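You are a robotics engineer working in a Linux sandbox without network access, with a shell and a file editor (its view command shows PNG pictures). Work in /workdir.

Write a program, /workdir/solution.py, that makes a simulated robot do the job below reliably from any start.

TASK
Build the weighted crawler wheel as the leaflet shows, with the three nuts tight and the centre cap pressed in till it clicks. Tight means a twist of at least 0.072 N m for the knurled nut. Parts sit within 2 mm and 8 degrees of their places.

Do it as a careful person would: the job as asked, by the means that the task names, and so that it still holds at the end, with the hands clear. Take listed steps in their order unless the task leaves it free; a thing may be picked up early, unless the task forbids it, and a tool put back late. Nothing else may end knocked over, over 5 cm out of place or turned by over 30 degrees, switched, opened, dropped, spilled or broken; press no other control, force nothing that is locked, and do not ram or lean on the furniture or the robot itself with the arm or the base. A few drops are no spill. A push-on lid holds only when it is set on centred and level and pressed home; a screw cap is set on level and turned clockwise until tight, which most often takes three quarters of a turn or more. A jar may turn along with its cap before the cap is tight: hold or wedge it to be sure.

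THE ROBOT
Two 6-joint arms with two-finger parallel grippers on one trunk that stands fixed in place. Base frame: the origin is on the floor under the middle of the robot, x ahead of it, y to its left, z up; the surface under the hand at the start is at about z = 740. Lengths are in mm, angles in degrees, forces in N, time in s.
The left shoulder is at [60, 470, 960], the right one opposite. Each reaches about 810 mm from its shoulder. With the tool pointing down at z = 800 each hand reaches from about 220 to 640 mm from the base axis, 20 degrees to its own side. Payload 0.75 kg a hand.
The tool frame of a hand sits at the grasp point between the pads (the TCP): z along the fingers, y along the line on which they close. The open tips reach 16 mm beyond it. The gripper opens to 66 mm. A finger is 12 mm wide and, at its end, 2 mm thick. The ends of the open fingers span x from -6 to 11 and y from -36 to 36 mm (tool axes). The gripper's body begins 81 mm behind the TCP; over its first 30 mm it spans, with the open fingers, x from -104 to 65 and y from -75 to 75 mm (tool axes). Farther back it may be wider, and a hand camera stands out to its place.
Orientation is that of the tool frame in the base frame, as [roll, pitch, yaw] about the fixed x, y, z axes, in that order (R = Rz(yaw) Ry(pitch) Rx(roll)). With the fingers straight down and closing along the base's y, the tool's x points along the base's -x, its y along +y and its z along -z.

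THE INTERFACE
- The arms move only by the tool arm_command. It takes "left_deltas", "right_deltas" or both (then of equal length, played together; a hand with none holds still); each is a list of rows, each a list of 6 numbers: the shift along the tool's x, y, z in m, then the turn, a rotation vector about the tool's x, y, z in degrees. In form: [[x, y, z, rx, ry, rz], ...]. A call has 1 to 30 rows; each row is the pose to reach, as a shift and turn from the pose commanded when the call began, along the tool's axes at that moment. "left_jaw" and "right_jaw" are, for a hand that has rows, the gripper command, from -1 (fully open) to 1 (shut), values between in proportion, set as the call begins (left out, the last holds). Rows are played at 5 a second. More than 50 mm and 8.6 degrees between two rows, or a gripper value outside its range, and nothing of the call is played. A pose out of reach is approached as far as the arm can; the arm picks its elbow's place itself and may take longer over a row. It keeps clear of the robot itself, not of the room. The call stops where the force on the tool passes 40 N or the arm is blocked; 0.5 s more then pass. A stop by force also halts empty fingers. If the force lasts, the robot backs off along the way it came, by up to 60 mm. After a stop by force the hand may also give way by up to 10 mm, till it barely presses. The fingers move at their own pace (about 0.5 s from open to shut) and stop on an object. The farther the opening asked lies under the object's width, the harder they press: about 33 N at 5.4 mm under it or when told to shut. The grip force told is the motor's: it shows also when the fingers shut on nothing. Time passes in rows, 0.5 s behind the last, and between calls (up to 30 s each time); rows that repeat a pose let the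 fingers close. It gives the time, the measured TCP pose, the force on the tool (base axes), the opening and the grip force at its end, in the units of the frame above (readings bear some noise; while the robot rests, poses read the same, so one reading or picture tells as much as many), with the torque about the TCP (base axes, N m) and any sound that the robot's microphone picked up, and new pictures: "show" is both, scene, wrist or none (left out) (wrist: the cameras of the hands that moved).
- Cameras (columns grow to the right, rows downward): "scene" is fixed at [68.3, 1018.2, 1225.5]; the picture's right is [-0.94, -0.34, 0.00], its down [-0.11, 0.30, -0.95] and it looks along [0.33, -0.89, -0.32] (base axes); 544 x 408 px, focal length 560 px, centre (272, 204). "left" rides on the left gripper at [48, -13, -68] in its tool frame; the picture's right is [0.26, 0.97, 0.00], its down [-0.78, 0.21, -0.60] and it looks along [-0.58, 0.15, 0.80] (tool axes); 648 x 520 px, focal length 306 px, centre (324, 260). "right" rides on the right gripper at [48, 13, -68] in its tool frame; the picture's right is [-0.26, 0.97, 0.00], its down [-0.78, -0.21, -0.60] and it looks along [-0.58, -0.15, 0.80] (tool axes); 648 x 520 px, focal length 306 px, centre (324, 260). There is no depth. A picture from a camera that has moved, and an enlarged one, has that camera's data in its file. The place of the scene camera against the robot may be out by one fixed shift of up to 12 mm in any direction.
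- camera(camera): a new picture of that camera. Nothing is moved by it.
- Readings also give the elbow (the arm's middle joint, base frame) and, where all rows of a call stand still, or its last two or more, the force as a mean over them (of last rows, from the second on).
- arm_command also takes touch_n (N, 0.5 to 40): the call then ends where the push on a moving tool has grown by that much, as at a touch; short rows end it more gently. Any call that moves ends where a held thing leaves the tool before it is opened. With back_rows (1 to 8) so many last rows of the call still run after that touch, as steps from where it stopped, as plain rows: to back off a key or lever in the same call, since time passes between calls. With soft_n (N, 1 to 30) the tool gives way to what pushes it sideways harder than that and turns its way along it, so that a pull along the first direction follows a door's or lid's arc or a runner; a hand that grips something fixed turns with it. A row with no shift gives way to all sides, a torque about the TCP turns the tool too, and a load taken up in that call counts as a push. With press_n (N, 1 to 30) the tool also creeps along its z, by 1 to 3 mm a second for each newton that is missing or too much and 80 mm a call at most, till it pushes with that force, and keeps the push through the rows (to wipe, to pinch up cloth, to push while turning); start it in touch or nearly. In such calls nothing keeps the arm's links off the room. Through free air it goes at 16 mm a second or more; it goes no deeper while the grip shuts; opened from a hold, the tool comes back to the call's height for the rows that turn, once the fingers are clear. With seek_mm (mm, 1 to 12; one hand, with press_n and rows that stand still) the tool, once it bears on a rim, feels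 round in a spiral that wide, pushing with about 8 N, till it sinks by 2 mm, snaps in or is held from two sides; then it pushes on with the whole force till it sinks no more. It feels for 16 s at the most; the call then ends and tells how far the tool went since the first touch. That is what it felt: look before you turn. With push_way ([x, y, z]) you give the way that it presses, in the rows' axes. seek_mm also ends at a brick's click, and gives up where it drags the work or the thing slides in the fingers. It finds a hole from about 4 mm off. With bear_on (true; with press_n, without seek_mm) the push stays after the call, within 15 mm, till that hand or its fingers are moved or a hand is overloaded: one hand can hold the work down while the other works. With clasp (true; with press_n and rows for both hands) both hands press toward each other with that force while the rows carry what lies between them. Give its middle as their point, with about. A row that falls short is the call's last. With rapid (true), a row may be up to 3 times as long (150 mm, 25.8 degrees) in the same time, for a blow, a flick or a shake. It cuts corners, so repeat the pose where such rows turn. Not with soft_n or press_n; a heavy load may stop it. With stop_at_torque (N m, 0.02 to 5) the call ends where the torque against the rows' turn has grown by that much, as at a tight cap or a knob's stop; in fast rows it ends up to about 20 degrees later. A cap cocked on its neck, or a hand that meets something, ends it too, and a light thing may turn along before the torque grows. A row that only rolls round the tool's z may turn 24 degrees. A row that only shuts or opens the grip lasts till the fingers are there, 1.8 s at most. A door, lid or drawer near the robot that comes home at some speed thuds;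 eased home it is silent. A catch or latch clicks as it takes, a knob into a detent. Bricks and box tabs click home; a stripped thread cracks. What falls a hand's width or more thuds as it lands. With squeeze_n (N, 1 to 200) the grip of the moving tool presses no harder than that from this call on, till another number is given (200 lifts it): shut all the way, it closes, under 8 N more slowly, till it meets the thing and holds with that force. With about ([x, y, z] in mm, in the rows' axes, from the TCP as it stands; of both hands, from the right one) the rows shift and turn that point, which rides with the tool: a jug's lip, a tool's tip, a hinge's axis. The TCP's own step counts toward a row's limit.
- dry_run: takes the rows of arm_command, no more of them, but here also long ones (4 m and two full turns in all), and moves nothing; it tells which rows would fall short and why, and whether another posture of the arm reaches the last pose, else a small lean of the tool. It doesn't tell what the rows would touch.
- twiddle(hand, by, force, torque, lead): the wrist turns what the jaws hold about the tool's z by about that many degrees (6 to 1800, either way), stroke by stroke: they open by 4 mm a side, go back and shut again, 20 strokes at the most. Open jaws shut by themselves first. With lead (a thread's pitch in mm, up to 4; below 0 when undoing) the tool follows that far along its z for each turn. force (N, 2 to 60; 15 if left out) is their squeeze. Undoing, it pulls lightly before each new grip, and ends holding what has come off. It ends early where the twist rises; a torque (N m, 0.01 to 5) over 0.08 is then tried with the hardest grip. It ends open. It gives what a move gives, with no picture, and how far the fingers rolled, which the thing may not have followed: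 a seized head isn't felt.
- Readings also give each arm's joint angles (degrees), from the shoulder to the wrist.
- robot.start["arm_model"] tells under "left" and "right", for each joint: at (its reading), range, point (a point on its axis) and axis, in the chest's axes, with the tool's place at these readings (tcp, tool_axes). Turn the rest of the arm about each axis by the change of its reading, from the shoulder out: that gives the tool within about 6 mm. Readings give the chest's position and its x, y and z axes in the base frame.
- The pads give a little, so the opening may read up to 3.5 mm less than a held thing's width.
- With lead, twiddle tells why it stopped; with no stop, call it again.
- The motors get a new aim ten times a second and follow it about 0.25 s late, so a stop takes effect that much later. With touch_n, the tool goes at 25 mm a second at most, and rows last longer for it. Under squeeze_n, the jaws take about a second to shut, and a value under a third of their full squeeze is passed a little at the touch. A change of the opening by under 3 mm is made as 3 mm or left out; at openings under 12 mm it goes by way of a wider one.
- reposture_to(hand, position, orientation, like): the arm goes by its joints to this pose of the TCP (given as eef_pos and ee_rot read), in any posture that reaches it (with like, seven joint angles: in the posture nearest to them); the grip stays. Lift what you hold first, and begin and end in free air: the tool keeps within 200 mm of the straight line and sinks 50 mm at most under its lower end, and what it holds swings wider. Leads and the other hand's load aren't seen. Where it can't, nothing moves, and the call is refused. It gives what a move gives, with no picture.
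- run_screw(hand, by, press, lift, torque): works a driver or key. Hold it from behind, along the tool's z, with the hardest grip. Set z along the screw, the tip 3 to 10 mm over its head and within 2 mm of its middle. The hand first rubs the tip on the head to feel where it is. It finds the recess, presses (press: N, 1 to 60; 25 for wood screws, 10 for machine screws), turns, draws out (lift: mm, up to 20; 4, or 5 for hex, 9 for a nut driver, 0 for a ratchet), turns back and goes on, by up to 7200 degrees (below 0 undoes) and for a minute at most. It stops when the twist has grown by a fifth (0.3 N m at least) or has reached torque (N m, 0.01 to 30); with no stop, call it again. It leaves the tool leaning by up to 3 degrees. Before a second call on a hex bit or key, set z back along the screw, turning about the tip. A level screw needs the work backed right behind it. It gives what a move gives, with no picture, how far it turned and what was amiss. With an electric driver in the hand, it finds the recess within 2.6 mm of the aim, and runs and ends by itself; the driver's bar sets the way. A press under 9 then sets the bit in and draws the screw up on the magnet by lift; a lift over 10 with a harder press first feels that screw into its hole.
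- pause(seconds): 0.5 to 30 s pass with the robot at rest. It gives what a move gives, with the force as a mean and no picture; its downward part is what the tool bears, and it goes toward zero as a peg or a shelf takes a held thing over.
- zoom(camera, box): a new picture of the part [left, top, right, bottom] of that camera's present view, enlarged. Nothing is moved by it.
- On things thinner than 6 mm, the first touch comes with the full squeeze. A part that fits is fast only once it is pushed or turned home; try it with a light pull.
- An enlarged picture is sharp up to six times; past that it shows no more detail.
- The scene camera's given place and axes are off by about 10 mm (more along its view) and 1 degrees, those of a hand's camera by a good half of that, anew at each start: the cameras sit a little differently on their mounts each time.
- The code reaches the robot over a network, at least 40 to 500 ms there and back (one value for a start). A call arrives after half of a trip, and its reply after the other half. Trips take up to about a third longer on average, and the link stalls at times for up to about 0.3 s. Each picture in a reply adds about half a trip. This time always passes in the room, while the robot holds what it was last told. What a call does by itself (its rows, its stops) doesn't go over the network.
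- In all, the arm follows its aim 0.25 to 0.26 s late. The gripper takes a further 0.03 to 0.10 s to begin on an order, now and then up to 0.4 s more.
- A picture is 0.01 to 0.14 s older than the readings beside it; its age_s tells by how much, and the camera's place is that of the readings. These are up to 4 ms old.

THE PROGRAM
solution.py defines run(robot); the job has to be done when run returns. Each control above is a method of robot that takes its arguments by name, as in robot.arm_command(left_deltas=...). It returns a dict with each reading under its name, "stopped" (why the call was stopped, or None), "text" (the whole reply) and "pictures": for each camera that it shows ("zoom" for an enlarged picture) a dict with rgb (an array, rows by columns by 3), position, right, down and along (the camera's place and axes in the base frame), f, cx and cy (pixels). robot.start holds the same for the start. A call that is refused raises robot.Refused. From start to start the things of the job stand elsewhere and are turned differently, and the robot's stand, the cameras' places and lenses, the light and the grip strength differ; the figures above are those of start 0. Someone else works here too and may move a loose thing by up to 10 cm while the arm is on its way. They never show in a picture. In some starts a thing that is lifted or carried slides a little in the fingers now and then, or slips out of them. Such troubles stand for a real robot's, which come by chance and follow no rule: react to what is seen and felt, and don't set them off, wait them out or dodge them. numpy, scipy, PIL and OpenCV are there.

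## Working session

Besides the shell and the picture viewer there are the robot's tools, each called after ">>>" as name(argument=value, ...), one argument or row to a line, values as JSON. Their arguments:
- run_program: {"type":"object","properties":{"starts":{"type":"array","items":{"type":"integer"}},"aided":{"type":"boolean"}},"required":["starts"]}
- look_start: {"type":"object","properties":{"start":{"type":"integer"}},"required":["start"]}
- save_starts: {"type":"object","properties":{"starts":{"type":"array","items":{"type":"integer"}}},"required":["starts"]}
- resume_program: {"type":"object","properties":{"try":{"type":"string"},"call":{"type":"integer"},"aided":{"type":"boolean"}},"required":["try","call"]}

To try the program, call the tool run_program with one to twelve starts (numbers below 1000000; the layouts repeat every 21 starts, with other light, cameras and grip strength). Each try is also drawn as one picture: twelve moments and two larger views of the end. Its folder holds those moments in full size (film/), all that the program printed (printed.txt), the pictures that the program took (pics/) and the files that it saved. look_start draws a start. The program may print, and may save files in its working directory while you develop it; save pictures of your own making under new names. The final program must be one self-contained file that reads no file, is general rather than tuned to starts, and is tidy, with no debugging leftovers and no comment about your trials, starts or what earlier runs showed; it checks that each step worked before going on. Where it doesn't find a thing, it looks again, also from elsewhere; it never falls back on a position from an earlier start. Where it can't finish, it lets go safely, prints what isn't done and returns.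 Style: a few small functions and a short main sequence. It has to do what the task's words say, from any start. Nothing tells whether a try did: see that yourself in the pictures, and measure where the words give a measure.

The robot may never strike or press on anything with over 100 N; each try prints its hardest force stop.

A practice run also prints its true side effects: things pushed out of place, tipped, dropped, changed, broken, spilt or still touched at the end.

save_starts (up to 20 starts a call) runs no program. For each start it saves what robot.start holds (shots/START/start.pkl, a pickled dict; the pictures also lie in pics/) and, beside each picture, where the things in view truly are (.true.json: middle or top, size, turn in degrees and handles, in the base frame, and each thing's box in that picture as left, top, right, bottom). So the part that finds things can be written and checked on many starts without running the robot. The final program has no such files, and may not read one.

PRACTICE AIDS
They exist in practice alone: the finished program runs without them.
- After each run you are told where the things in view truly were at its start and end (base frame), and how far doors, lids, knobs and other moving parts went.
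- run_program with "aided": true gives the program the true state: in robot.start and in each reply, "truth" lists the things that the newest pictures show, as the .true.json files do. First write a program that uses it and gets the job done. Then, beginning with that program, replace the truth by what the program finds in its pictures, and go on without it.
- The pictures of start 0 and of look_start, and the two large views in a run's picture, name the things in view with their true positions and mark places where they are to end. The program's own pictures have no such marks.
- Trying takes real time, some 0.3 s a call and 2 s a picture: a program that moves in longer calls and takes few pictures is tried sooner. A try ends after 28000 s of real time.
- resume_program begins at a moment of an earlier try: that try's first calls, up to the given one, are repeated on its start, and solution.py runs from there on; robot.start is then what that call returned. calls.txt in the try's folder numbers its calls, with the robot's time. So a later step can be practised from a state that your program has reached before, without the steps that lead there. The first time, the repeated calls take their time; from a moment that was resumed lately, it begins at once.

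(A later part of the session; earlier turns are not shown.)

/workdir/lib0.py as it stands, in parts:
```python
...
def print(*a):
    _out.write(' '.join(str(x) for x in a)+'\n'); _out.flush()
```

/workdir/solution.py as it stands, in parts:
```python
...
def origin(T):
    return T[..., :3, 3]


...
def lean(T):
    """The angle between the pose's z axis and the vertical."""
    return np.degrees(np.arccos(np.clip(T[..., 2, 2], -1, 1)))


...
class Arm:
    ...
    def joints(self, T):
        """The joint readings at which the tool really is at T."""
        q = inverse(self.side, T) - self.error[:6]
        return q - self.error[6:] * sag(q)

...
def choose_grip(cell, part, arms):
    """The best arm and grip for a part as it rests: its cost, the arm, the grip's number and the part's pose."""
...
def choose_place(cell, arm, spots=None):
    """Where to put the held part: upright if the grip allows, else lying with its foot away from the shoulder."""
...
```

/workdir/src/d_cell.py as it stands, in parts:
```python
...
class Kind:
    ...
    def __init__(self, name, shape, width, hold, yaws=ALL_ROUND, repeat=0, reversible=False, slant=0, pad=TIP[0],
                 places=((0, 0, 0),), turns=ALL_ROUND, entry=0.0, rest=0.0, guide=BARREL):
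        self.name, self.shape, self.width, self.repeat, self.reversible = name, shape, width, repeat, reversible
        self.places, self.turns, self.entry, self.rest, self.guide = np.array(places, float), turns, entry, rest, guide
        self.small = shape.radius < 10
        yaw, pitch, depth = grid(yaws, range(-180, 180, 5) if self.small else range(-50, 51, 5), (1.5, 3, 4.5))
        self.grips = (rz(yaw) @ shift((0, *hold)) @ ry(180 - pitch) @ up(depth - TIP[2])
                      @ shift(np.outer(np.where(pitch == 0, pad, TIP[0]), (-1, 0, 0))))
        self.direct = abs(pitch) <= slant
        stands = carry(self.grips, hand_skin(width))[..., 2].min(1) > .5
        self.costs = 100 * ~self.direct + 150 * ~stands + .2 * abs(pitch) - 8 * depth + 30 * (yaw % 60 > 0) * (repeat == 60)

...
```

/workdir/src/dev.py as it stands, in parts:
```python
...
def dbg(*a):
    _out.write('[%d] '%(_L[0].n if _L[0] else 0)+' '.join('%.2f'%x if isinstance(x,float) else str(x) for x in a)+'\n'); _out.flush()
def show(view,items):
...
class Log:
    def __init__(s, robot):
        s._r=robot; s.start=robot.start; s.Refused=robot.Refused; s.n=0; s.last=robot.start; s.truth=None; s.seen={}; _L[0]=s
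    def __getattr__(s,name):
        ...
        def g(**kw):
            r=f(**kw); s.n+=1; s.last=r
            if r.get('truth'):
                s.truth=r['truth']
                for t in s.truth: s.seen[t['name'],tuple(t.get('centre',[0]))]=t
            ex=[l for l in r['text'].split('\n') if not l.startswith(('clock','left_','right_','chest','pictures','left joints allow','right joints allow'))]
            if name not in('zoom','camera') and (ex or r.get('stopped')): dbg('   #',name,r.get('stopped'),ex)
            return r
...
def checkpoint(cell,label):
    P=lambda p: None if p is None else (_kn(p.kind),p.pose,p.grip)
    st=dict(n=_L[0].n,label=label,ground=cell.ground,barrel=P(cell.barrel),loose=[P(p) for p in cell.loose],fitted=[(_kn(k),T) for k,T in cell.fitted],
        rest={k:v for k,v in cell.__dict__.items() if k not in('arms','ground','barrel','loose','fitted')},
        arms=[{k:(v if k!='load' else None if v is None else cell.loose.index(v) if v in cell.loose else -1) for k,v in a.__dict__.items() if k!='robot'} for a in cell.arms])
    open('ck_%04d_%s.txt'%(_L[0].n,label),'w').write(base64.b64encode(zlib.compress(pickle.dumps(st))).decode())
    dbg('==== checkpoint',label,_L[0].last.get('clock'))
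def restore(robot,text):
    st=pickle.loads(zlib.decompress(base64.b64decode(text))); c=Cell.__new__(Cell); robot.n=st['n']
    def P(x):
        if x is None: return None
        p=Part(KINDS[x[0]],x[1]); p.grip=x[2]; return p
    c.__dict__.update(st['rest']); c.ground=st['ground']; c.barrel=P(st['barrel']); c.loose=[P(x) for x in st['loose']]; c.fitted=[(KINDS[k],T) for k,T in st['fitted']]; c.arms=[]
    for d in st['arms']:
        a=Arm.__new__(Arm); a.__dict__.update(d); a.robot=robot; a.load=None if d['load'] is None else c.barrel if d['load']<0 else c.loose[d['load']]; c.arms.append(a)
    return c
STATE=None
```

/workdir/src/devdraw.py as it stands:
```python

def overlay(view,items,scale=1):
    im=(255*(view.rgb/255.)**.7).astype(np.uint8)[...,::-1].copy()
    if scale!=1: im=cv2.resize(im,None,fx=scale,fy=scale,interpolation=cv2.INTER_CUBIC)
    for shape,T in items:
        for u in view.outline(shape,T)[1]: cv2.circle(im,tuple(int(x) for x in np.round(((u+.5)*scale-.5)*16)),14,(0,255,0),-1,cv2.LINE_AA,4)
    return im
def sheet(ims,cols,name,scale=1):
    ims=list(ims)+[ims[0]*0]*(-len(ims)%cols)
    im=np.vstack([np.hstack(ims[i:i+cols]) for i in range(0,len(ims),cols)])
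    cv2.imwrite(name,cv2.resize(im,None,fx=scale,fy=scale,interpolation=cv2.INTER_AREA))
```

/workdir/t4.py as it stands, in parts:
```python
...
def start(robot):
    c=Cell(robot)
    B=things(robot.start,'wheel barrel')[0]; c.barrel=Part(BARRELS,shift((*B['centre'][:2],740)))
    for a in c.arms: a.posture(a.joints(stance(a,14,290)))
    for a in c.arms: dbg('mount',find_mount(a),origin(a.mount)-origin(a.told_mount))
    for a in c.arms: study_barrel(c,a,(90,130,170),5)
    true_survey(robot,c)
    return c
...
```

>>> run_program(
  starts=[21,23,27],
  aided=true,
)

```text
start 21: the program ran to its end; ended at 236 s after 98 calls; force stops 0; side effects: none; picture: runs/015_start21/film.png
truly, at the start (base frame, mm): wheel barrel middle [568.0, -83.0, 765.0], turned -81.0 degrees; brass slug middle [506.0, 118.0, 762.0], turned -89.0 degrees; brass slug middle [533.0, -192.0, 755.0], turned 91.0 degrees; brass slug middle [550.0, 63.0, 762.0], turned 147.0 degrees; brass slug middle [514.0, -154.0, 755.0], turned 52.0 degrees; brass slug middle [584.0, 31.0, 762.0], turned 30.0 degrees; brass slug middle [477.0, -70.0, 755.0], turned -99.0 degrees; hex hub middle [600.0, 144.0, 760.0], turned 173.0 degrees; spoked face middle [466.0, 282.0, 747.0], turned -108.0 degrees; crawler tyre middle [590.0, -288.0, 768.0], turned -86.0 degrees; bead ring middle [464.0, -288.0, 757.0], turned -92.0 degrees; knurled nut middle [436.0, -503.0, 745.0], turned 152.0 degrees; knurled nut middle [316.0, -277.0, 745.0], turned 169.0 degrees; knurled nut middle [279.0, -330.0, 745.0], turned -46.0 degrees; centre cap middle [437.0, -445.0, 755.0], turned 78.0 degrees; wheel tyre board middle [530.0, -345.0, 747.0], turned -92.0 degrees
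truly, at the end (base frame, mm): wheel barrel middle [335.0, -2.0, 765.0], turned -61.0 degrees; brass slug middle [506.0, 118.0, 762.0], turned -89.0 degrees; brass slug middle [533.0, -192.0, 755.0], turned 91.0 degrees; brass slug middle [550.0, 63.0, 762.0], turned 147.0 degrees; brass slug middle [514.0, -154.0, 755.0], turned 52.0 degrees; brass slug middle [584.0, 31.0, 762.0], turned 30.0 degrees; brass slug middle [477.0, -70.0, 755.0], turned -99.0 degrees; hex hub middle [600.0, 144.0, 760.0], turned 173.0 degrees; spoked face middle [466.0, 282.0, 747.0], turned -108.0 degrees; crawler tyre middle [590.0, -288.0, 768.0], turned -86.0 degrees; bead ring middle [464.0, -288.0, 757.0], turned -92.0 degrees; knurled nut middle [436.0, -503.0, 745.0], turned 152.0 degrees; knurled nut middle [316.0, -277.0, 745.0], turned 169.0 degrees; knurled nut middle [279.0, -330.0, 745.0], turned -46.0 degrees; centre cap middle [437.0, -445.0, 755.0], turned 78.0 degrees; wheel weight board middle [536.0, 108.0, 747.0], turned -89.0 degrees

start 23: the program ran to its end; ended at 125 s after 52 calls; force stops 0; side effects: none; picture: runs/015_start23/film.png
truly, at the start (base frame, mm): wheel barrel middle [546.0, -16.0, 765.0], turned -77.0 degrees; brass slug middle [498.0, 229.0, 762.0], turned -90.0 degrees; brass slug middle [667.0, 287.0, 755.0], turned 95.0 degrees; brass slug middle [324.0, 249.0, 755.0], turned 26.0 degrees; brass slug middle [414.0, 108.0, 762.0], turned -85.0 degrees; brass slug middle [542.0, 272.0, 762.0], turned 97.0 degrees; brass slug middle [390.0, 39.0, 755.0], turned 50.0 degrees; hex hub middle [541.0, 49.0, 753.0], turned 36.0 degrees; spoked face middle [397.0, 375.0, 747.0], turned -180.0 degrees; crawler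 tyre middle [350.0, -116.0, 761.0], turned -2.0 degrees; bead ring middle [460.0, -196.0, 757.0], turned -90.0 degrees; knurled nut middle [461.0, -95.0, 745.0], turned 79.0 degrees; knurled nut middle [392.0, -30.0, 745.0], turned 68.0 degrees; knurled nut middle [473.0, 31.0, 745.0], turned 76.0 degrees; centre cap middle [556.0, -392.0, 748.0], turned 31.0 degrees; wheel tyre board middle [528.0, -251.0, 747.0], turned -90.0 degrees
truly, at the end (base frame, mm): wheel barrel middle [546.0, -16.0, 765.0], turned -77.0 degrees; brass slug middle [498.0, 229.0, 762.0], turned -90.0 degrees; brass slug middle [667.0, 287.0, 755.0], turned 95.0 degrees; brass slug middle [324.0, 249.0, 755.0], turned 26.0 degrees; brass slug middle [414.0, 108.0, 762.0], turned -85.0 degrees; brass slug middle [542.0, 272.0, 762.0], turned 97.0 degrees; brass slug middle [390.0, 39.0, 755.0], turned 50.0 degrees; hex hub middle [541.0, 49.0, 753.0], turned 36.0 degrees; spoked face middle [397.0, 375.0, 747.0], turned -180.0 degrees; crawler tyre middle [350.0, -116.0, 761.0], turned -2.0 degrees; bead ring middle [460.0, -196.0, 757.0], turned -90.0 degrees; knurled nut middle [461.0, -95.0, 745.0], turned 79.0 degrees; knurled nut middle [392.0, -30.0, 745.0], turned 68.0 degrees; knurled nut middle [473.0, 31.0, 745.0], turned 76.0 degrees; centre cap middle [556.0, -392.0, 748.0], turned 31.0 degrees; wheel weight board middle [528.0, 219.0, 747.0], turned -90.0 degrees

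start 27: the program ran to its end; ended at 260 s after 98 calls; force stops 0; side effects: none; picture: runs/015_start27/film.png
truly, at the start (base frame, mm): wheel barrel middle [519.0, -8.0, 765.0], turned -86.0 degrees; brass slug middle [505.0, 226.0, 762.0], turned -91.0 degrees; brass slug middle [579.0, 158.0, 762.0], turned 10.0 degrees; brass slug middle [624.0, -62.0, 755.0], turned -119.0 degrees; brass slug middle [479.0, 47.0, 755.0], turned -82.0 degrees; brass slug middle [668.0, -61.0, 755.0], turned -173.0 degrees; brass slug middle [352.0, 88.0, 755.0], turned -92.0 degrees; hex hub middle [579.0, 31.0, 753.0], turned -19.0 degrees; spoked face middle [553.0, 279.0, 754.0], turned 158.0 degrees; crawler tyre middle [574.0, -226.0, 768.0], turned -90.0 degrees; bead ring middle [460.0, -196.0, 757.0], turned -90.0 degrees; knurled nut middle [455.0, -68.0, 745.0], turned 119.0 degrees; knurled nut middle [320.0, -260.0, 745.0], turned -29.0 degrees; knurled nut middle [465.0, -399.0, 745.0], turned 121.0 degrees; centre cap middle [608.0, -358.0, 755.0], turned -49.0 degrees; wheel weight board middle [535.0, 215.0, 747.0], turned -91.0 degrees
truly, at the end (base frame, mm): wheel barrel middle [338.0, -1.0, 765.0], turned -61.0 degrees; brass slug middle [505.0, 226.0, 762.0], turned -91.0 degrees; brass slug middle [579.0, 158.0, 762.0], turned 10.0 degrees; brass slug middle [624.0, -62.0, 755.0], turned -119.0 degrees; brass slug middle [479.0, 47.0, 755.0], turned -82.0 degrees; brass slug middle [668.0, -61.0, 755.0], turned -173.0 degrees; brass slug middle [352.0, 88.0, 755.0], turned -92.0 degrees; hex hub middle [579.0, 31.0, 753.0], turned -19.0 degrees; spoked face middle [553.0, 279.0, 754.0], turned 158.0 degrees; crawler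 tyre middle [574.0, -226.0, 768.0], turned -90.0 degrees; bead ring middle [460.0, -196.0, 757.0], turned -90.0 degrees; knurled nut middle [455.0, -68.0, 745.0], turned 119.0 degrees; knurled nut middle [320.0, -260.0, 745.0], turned -29.0 degrees; knurled nut middle [465.0, -399.0, 745.0], turned 121.0 degrees; centre cap middle [608.0, -358.0, 755.0], turned -49.0 degrees; wheel weight board middle [535.0, 215.0, 747.0], turned -91.0 degrees
```

```bash
cd /workdir; cat runs/015_start21/dbg.txt | cut -c1-220 | tail -62; tail -22 runs/015_start23/dbg.txt | cut -c1-200; tail -8 runs/015_start27/dbg.txt | cut -c1-200
```

```text
[21] barrel left 0.93 [562.65 -81.76 740.54] 0.27
[21]    rms 0.43 [562.83 -82.82   8.43]
[23] barrel left 0.90 [563.   -81.57 739.52] 0.15
[23]    rms 0.53 [562.68 -82.54   8.47]
[25] barrel left 0.91 [562.71 -81.28 739.43] 0.17
[25]    rms 0.56 [563.1  -82.9    8.52]
[29] barrel right 0.84 [566.69 -84.39 738.88] 1.03
[29]    rms 0.52 [569.56 -77.1    9.21]
[31] barrel right 0.89 [570.03 -75.46 741.26] 0.37
[31]    rms 0.53 [568.54 -78.16   9.12]
[33] barrel right 0.93 [568.46 -76.2  740.73] 0.43
[33]    rms 0.55 [567.66 -79.3    9.08]
[36] barrel right 0.89 [565.74 -79.56 739.05] 0.14
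[36]    rms 0.57 [567.92 -79.21   9.12]
[38] barrel right 0.91 [567.   -78.92 739.81] 0.21
[38]    rms 0.57 [568.09 -79.16   9.16]
[51] offset [0.09 3.84 0.  ]
[51] ['brass slug', 'brass slug', 'brass slug', 'brass slug', 'brass slug', 'brass slug', 'hex hub', 'spoked face', 'tyre', 'bead ring', 'knurled nut', 'knurled nut', 'knurled nut', 'centre cap']
[51] ==== checkpoint survey None
[51] pick barrel right -31.86 direct True tilt 20.00 [37.23 60.13 49.49  0.49 51.16 -3.75]
[54]    track 0.89 [-0.37 -0.53 -0.16] 0.09
[56]       reach [ 0.68  0.93 -0.11]
[57]    shut 54.30
[60]    grip 0.82 54.30 [10.94  0.06 27.17] [0.21 0.11 0.04] [-0.21 -0.05  0.06]
[60] put [335.   0. 740.] 0.00 [59.56 41.44 87.49 -0.51 31.57 -1.39]
[63]    grip 0.84 54.30 [10.96  0.04 27.17] [ 0.02 -0.02 -0.  ] [-0.02  0.03 -0.  ]
[65]    press [-0.03  0.6  -0.04] [-1.1, -2.0, 6.6]
[71] barrel right 0.80 [334.85   0.48 740.39] 0.11
[71]    rms 0.56 [335.03   0.56  29.6 ]
[74] barrel right 0.91 [334.41   1.44 739.25] 0.20
[74]    rms 0.56 [334.95   0.99  29.58]
[79] barrel right 0.75 [335.71   2.07 740.73] 0.42
[79]    rms 0.62 [334.91   0.59  29.52]
[82] barrel right 0.87 [334.15   1.12 739.82] 0.25
[82]    rms 0.62 [334.78   0.6   29.55]
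[85] barrel left 0.87 [334.47  -1.32 742.52] 0.34
[85]    rms 0.67 [333.84   0.23  29.54]
[88] barrel left 0.90 [333.62   1.32 738.76] 0.17
[88]    rms 0.66 [333.93  -0.1   29.48]
[93] barrel left 0.90 [333.36  -2.22 741.37] 0.48
[93]    rms 0.69 [333.84   0.3   29.42]
[96] barrel left 0.85 [333.88   1.4  739.67] 0.13
[96]    rms 0.69 [334.06   0.45  29.4 ]
[96] ==== checkpoint site None
[98] inspect hex hub left 0.82 [597.96 147.18 745.88] 0.27
[98] Traceback (most recent call last):
  File "solution.py", line 1155, in run
    fit_part(c,k,p,d); checkpoint(c,'fit%d'%len(c.fitted))
    ~~~~~~~~^^^^^^^^^
  File "solution.py", line 1060, in fit_part
    arm = fetch(cell, part)
  File "solution.py", line 966, in fetch
    arm, direct = pick(cell, part)
                  ~~~~^^^^^^^^^^^^
  File "solution.py", line 877, in pick
    cost, arm, number, part.pose = choose_grip(cell, part, cell.arms)
                                   ~~~~~~~~~~~^^^^^^^^^^^^^^^^^^^^^^^
  File "solution.py", line 826, in choose_grip
    for arm, pose in product(arms, [part.pose] + [kind.turned_over(part.pose)] * (kind.reversible and kind.small)):
                                                 ~~~~~~~~~~~~~~~~~~~~~~~~~~~~~~^~~~~~~~~~~~~~~~~~~~~~~~~~~~~~~~~~
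TypeError: can't multiply sequence by non-int of type 'numpy.bool'

[35]    rms 0.57 [546.52 -14.9   12.8 ]
[37] barrel right 0.92 [545.21 -13.81 739.3 ] 0.38
[37]    rms 0.66 [546.71 -15.    12.85]
[50] offset [0.71 1.   0.  ]
[50] ['brass slug', 'brass slug', 'brass slug', 'brass slug', 'brass slug', 'brass slug', 'hex hub', 'spoked face', 'tyre', 'bead ring', 'knurled nut', 'knurled nut', 'knurled nut', 'centre cap']
[50] ==== checkpoint survey None
[52] inspect brass slug left 0.83 [390.3   40.61 739.07] 0.46
[52] Traceback (most recent call last):
  File "solution.py", line 1152, in run
    if len(c.places)<2: bring_barrel(c); checkpoint(c,'site')
                        ~~~~~~~~~~~~^^^
  File "solution.py", line 983, in bring_barrel
    put_down(cell, pick(cell, part)[0])
                   ~~~~^^^^^^^^^^^^
  File "solution.py", line 877, in pick
    cost, arm, number, part.pose = choose_grip(cell, part, cell.arms)
                                   ~~~~~~~~~~~^^^^^^^^^^^^^^^^^^^^^^^
  File "solution.py", line 826, in choose_grip
    for arm, pose in product(arms, [part.pose] + [kind.turned_over(part.pose)] * (kind.reversible and kind.small)):
                                                 ~~~~~~~~~~~~~~~~~~~~~~~~~~~~~~^~~~~~~~~~~~~~~~~~~~~~~~~~~~~~~~~~
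TypeError: can't multiply sequence by non-int of type 'numpy.bool'

  File "solution.py", line 877, in pick
    cost, arm, number, part.pose = choose_grip(cell, part, cell.arms)
                                   ~~~~~~~~~~~^^^^^^^^^^^^^^^^^^^^^^^
  File "solution.py", line 826, in choose_grip
    for arm, pose in product(arms, [part.pose] + [kind.turned_over(part.pose)] * (kind.reversible and kind.small)):
                                                 ~~~~~~~~~~~~~~~~~~~~~~~~~~~~~~^~~~~~~~~~~~~~~~~~~~~~~~~~~~~~~~~~
TypeError: can't multiply sequence by non-int of type 'numpy.bool'
```

```bash
cd /workdir && sed -i 's/self.small = shape.radius < 10/self.small = bool(shape.radius < 10)/' src/d_cell.py && python - <<'EOF'
s=open('src/dev.py').read()
s=s.replace("    P=lambda p: None if p","    _L[0].pause(seconds=.5)\n    P=lambda p: None if p").replace("st=dict(n=_L[0].n,","st=dict(clock=_L[0].last['clock'],n=_L[0].n,")
s=s.replace("    st=pickle.loads(zlib.decompress(base64.b64decode(text))); c=","    S=[pickle.loads(zlib.decompress(base64.b64decode(t))) for t in text.split()]; st=min(S,key=lambda s:abs(s.get('clock',1e4)-robot.start.get('clock',1e4))); c=")
s=s.replace("_out.write('[%d] '%(_L[0].n if _L[0] else 0)","_out.write('[%d %.0fs c%.0f] '%(_L[0].n,_L[0].clock,time.process_time())").replace("s.seen={}; _L[0]=s","s.seen={}; s.clock=0; _L[0]=s").replace("s.n+=1; s.last=r","s.n+=1; s.last=r; s.clock=r.get('clock',s.clock)")
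open('src/dev.py','w').write(s)
EOF
cat > mk.sh <<'EOF'
#!/bin/bash
# mk.sh main.py [checkpoint files]
cat src/[a-h]_*.py src/dev.py src/devdraw.py $1 > solution.py; shift
if [ -n "$1" ]; then echo "STATE='$(for f in "$@"; do cat $f; echo -n ' '; done)'" >> solution.py; fi
python -m py_compile solution.py && wc -l solution.py
EOF
cat > off.py <<'EOF'
import sys,os
os.chdir('/tmp'); exec(open('/workdir/solution.py').read())
class R: start={}; Refused=Exception
rb=Log(R()); c=restore(rb,STATE)
for p in c.loose:
    t=time.time()
    try:
        cost,arm,n,pose=choose_grip(c,p,c.arms); print(p.kind.name,p.middle,'%.0f'%cost,arm.side,p.kind.direct[n],arm.joints(pose@p.kind.grips[n]),'%.1fs'%(time.time()-t))
        arm.load=p; p.grip=inv(p.kind.grips[n]); t=time.time(); T=choose_place(c,arm); print('     ',origin(T),lean(T),arm.joints(T@inv(p.grip)),'%.1fs'%(time.time()-t)); arm.load=None
    except Trouble as e: print(e)
EOF
./mk.sh t4.py runs/015_start21/ck_0096_site.txt; python off.py
```

```text
1158 solution.py
brass slug [506.09 121.84 762.  ] -36 left True [-38.48  56.44  50.87  -0.04  71.45   5.04] 0.1s
      [305. 165. 740.] 1.7075472925031877e-06 [-51.97  26.23 111.55  -0.04  40.85 147.78] 0.0s
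brass slug [ 533.09 -188.16  755.  ] -36 right True [30.58 53.53 58.48 -0.25 68.67 -0.91] 0.1s
      [ 380. -240.  740.] 0.0 [ 35.51  27.92 108.8   -0.25  43.88  -1.69] 0.0s
brass slug [550.09  66.84 762.  ] 67 left False [-39.42  61.45  42.15  -1.82  60.32   4.75] 0.1s
      [260. 135. 740.] 0.0 [-53.55  30.99 103.99 -14.9   53.53 133.82] 0.0s
brass slug [ 514.09 -150.16  755.  ] -36 right True [34.93 54.67 56.21 -0.25 69.8   3.44] 0.1s
      [ 380. -240.  740.] 0.0 [ 35.51  27.92 108.8   -0.25  43.88  -1.69] 0.0s
brass slug [584.09  34.84 762.  ] 71 left False [-39.23  61.83  45.4   -4.61  41.87   6.82] 0.0s
      [260. 135. 740.] 8.537736462515939e-07 [-44.91  31.94 107.78 -36.53  53.29 128.21] 0.0s
brass slug [477.09 -66.16 755.  ] -34 right True [43.88 62.01 41.53 -0.25 77.15 -2.6 ] 0.1s
      [ 380. -240.  740.] 0.0 [ 35.51  27.92 108.8   -0.25  43.88  -1.69] 0.0s
hex hub [600.09 147.84 760.  ] 70 left False [-27.91  57.98  51.01 -13.1   53.48  36.69] 0.0s
      [260. 135. 740.] 1.2074182697257333e-06 [-50.38  31.77 105.26 -22.88  52.35 127.75] 0.0s
spoked face [466.09 285.84 747.  ] -36 left True [-24.91  36.75  95.48  -0.04  46.45   3.62] 0.1s
      [305. 165. 740.] 1.4787793334710982e-06 [-51.97  28.77 111.65  -0.04  38.21 147.78] 0.0s
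tyre [ 590.09 -284.16  768.  ] -36 right True [23.54 56.63 49.98 -0.25 74.07  7.06] 0.0s
      [ 335. -180.  740.] 8.537736462515939e-07 [ 52.6   28.69 106.75  -0.25  45.16   4.59] 0.1s
bead ring [ 464.09 -284.16  757.  ] -35 right True [27.12 37.24 92.47 -0.25 50.92 25.63] 0.0s
      [ 350. -195.  740.] 0.0 [ 46.8   31.77 107.29  -0.25  41.53   1.83] 0.0s
knurled nut [ 436.09 -499.16  745.  ] -36 right True [ -4.63  28.28 113.96  -0.25  38.34  -6.12] 0.1s
      [ 380. -240.  740.] 0.0 [ 35.51  30.22 109.83  -0.25  40.54  -1.69] 0.0s
knurled nut [ 316.09 -273.16  745.  ] -36 right True [ 37.35  22.21 126.51  -0.25  31.82   5.86] 0.1s
      [ 380. -240.  740.] 0.0 [ 35.51  30.22 109.83  -0.25  40.54  -1.69] 0.0s
knurled nut [ 279.09 -326.16  745.  ] -27 right True [  33.09   15.97  139.65   -0.25   24.9  -133.4 ] 0.0s
      [ 380. -240.  740.] 0.0 [ 35.51  30.22 109.83  -0.25  40.54  -1.69] 0.0s
centre cap [ 437.09 -441.16  755.  ] -36 right True [  4.13  26.62 112.77  -0.25  41.21   2.64] 0.1s
      [ 380. -240.  740.] 0.0 [ 35.51  29.18 108.87  -0.25  42.55  -1.69] 0.0s
```

>>> resume_program(
  try="015_start21",
  call=96,
  aided=true,
)

```text
start 21: the program ran to its end; ended at 420 s after 118 calls; force stops 0; side effects: none; picture: runs/016_start21/film.png
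truly, at the start (base frame, mm): wheel barrel middle [568.0, -83.0, 765.0], turned -81.0 degrees; brass slug middle [506.0, 118.0, 762.0], turned -89.0 degrees; brass slug middle [533.0, -192.0, 755.0], turned 91.0 degrees; brass slug middle [550.0, 63.0, 762.0], turned 147.0 degrees; brass slug middle [514.0, -154.0, 755.0], turned 52.0 degrees; brass slug middle [584.0, 31.0, 762.0], turned 30.0 degrees; brass slug middle [477.0, -70.0, 755.0], turned -99.0 degrees; hex hub middle [600.0, 144.0, 760.0], turned 173.0 degrees; spoked face middle [466.0, 282.0, 747.0], turned -108.0 degrees; crawler tyre middle [590.0, -288.0, 768.0], turned -86.0 degrees; bead ring middle [464.0, -288.0, 757.0], turned -92.0 degrees; knurled nut middle [436.0, -503.0, 745.0], turned 152.0 degrees; knurled nut middle [316.0, -277.0, 745.0], turned 169.0 degrees; knurled nut middle [279.0, -330.0, 745.0], turned -46.0 degrees; centre cap middle [437.0, -445.0, 755.0], turned 78.0 degrees; wheel tyre board middle [530.0, -345.0, 747.0], turned -92.0 degrees
truly, at the end (base frame, mm): wheel barrel middle [336.0, 0.0, 765.0], turned -61.0 degrees; brass slug middle [328.0, 15.0, 759.0], turned -25.0 degrees; brass slug middle [533.0, -192.0, 755.0], turned 91.0 degrees; brass slug middle [550.0, 63.0, 762.0], turned 147.0 degrees; brass slug middle [514.0, -154.0, 755.0], turned 52.0 degrees; brass slug middle [584.0, 31.0, 762.0], turned 30.0 degrees; brass slug middle [345.0, 15.0, 759.0], turned -157.0 degrees; hex hub middle [336.0, 0.0, 757.0], turned 119.0 degrees; spoked face middle [466.0, 282.0, 747.0], turned -108.0 degrees; crawler tyre middle [590.0, -288.0, 768.0], turned -86.0 degrees; bead ring middle [464.0, -288.0, 757.0], turned -92.0 degrees; knurled nut middle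 [436.0, -503.0, 745.0], turned 152.0 degrees; knurled nut middle [316.0, -277.0, 745.0], turned 169.0 degrees; knurled nut middle [279.0, -330.0, 745.0], turned -46.0 degrees; centre cap middle [437.0, -445.0, 755.0], turned 78.0 degrees; wheel weight board middle [536.0, 108.0, 747.0], turned -89.0 degrees
```

```bash
cd /workdir; cat runs/016_start21/dbg.txt | cut -c1-200
```

```text
[98 235s c1] inspect hex hub left 0.83 [598.09 147.3  745.84] 0.25
[98 235s c1] pick hex hub left 67.24 direct False tilt 15.00 [-30.93  59.6   46.96  -1.86  57.34   4.81]
[100 238s c1]    track 0.81 [-0.03 -0.05  0.36] 0.32
[102 240s c1]    track 0.81 [-0.03 -0.    0.04] 0.17
[104 243s c1]       reach [-0.2  -0.28 -1.43]
[105 245s c1]       reach [-0.89 -0.36  0.29]
[106 247s c1]    shut 10.60
[109 251s c1]    grip 0.82 10.60 [ 9.3  -0.35 33.12] [-0.58 -0.37 -0.09] [ 0.85 -0.14 -0.06]
[109 251s c1] put [515. 330. 740.] 0.00 [-17.95  32.56 102.23   1.71  28.94  -3.62]
[112 257s c1]    grip 0.82 10.60 [ 9.26 -0.33 33.07] [-0.04  0.02 -0.05] [-0.12 -0.34 -0.03]
[114 261s c1]    press [ 2.55 -2.02  4.8 ] [-11.3, 2.6, 4.9]
[120 270s c1] inspect hex hub left 0.83 [517.63 327.93 745.32] 0.59
[120 270s c1] pick hex hub left -35.95 direct True tilt 0.00 [-17.71  39.6   85.45  -0.04  53.65  -1.69]
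[122 272s c1]    track 0.79 [-0.21 -0.27  0.09] 0.48
[124 274s c2]    track 0.77 [ 0.14  0.15 -0.1 ] 0.51
[126 278s c2]       reach [ 0.17 -0.46  0.31]
[127 280s c2]    shut 11.00
[130 284s c2]    grip 0.79 10.60 [ 4.01 -0.47 34.24] [-0.11 -0.42  0.03] [ 1.38  0.59 -0.05]
[133 289s c2]    grip 0.77 10.60 [ 4.3  -0.5  33.73] [ 0.28 -0.03 -0.52] [-0.36 -0.1  -0.06]
[133 289s c2]    wheel 0.87 [-0.5  -0.11  1.11] [-0.04  0.31 -0.14]
[134 291s c2]       reach [-0.4  -0.73 -0.03]
[135 293s c2]       reach [-0.66 -0.57 -0.8 ]
[136 294s c2]       reach [-0.61  0.63 -2.4 ]
[137 296s c2]       reach [-0.37  0.83 -0.91]
[138 297s c2]       reach [-0.37  0.07 -0.63]
[138 297s c2]    start [-0.34 -0.17  1.37]
[139 299s c2]    press [-0.05  0.22 -3.71] [0.4, 1.0, 4.6]
[140 301s c2]    deep [ -0.27   0.12 -12.81]
[145 307s c2] ==== checkpoint fit1 307.20
[149 316s c2] inspect brass slug right 0.88 [476.86 -66.98 738.63] 0.22
[149 316s c2] pick brass slug right -34.86 direct True tilt 0.00 [43.84 61.85 42.03 -0.25 76.81 -2.7 ]
[151 319s c2]    track 0.78 [-0.18 -0.09  0.68] 0.18
[153 321s c2]    track 0.86 [-0.05 -0.04  0.27] 0.22
[155 325s c2]       reach [ 0.54 -0.41 -0.17]
[156 327s c2]    shut 9.50
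[159 331s c2]    grip 0.91 9.50 [ 4.32  0.24 38.57] [-0.64  0.19 -0.06] [-0.51  0.08  0.  ]
[162 337s c2]    grip 0.86 9.50 [ 4.56  0.3  38.33] [ 0.24  0.06 -0.24] [ 0.03  0.09 -0.  ]
[162 337s c3]    wheel 0.80 [-0.14  0.7  -0.73] [ 0.11 -0.1   0.11]
[163 338s c3]       reach [ 0.68 -0.55 -1.15]
[164 340s c3]       reach [ 0.42 -1.04 -2.76]
[165 342s c3]       reach [-0.2  -0.8  -0.65]
[166 343s c3]       reach [ 0.62 -0.4   0.25]
[167 345s c3]       reach [ 0.11 -0.32  0.84]
[168 346s c3]       reach [-0.93 -1.08 -0.76]
[169 348s c3]       reach [ 0.23 -0.56 -0.07]
[170 349s c3]       reach [0.53 0.24 0.13]
[170 349s c3]    start [0.13 0.53 2.13]
[171 351s c3]    press [-0.44  1.07 -1.06] [-0.2, 1.1, 6.8]
[172 352s c3]    press [-0.65  1.3  -5.36] [0.3, 1.4, 4.1]
[173 354s c3]    deep [ -0.63   1.54 -12.66]
[178 361s c3] ==== checkpoint fit2 361.20
[182 370s c3] inspect brass slug left 0.77 [505.16 119.59 746.07] 3.21
[182 370s c3] pick brass slug left -35.85 direct True tilt 0.00 [-38.72  56.42  50.99  -0.04  71.35   4.81]
[184 373s c3]    track 0.84 [-0.38  0.76  0.16] 0.26
[186 375s c3]    track 0.86 [-0.29 -0.09  0.1 ] 0.53
[188 379s c3]       reach [ 0.17 -0.17  2.97]
[189 381s c3]       reach [-0.67  0.15 -1.62]
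[190 383s c3]       reach [-0.87  0.7  -2.11]
[191 384s c3]       reach [ 0.04 -0.25  1.08]
[192 386s c3]    shut 9.50
[195 390s c3]    grip 0.98 9.50 [ 4.43 -0.09 40.32] [-0.25 -0.01 -0.14] [ 0.12  0.24 -0.  ]
[198 396s c3]    grip 0.89 9.50 [ 4.58 -0.07 40.22] [ 0.15  0.02 -0.1 ] [-0.06  0.15  0.  ]
[198 396s c3]    wheel 0.87 [ 0.71 -0.29  0.74] [-0.37  0.17 -0.15]
[199 398s c3]       reach [-0.98 -1.49 -0.55]
[200 400s c3]       reach [-0.76  1.14 -2.94]
[201 401s c3]       reach [ 0.26  0.18 -1.35]
[202 403s c3]       reach [-0.4  -0.4  -0.22]
[203 404s c3]       reach [-0.41  0.11 -1.52]
[204 406s c3]       reach [ 0.43 -0.31  0.47]
[205 408s c3]       reach [ 0.85 -0.55 -0.34]
[206 409s c3]       reach [ 0.3   0.74 -1.12]
[206 409s c3]    start [0.84 0.13 0.89]
[207 410s c3]    press [-0.12 -0.14 -2.44] [1.9, -3.4, 4.0]
[208 412s c3]    press [ 0.03 -0.54 -7.54] [0.6, -0.1, 6.1]
[209 414s c3]    deep [ -0.02  -0.8  -14.43]
[214 420s c3] ==== checkpoint fit3 420.20
```

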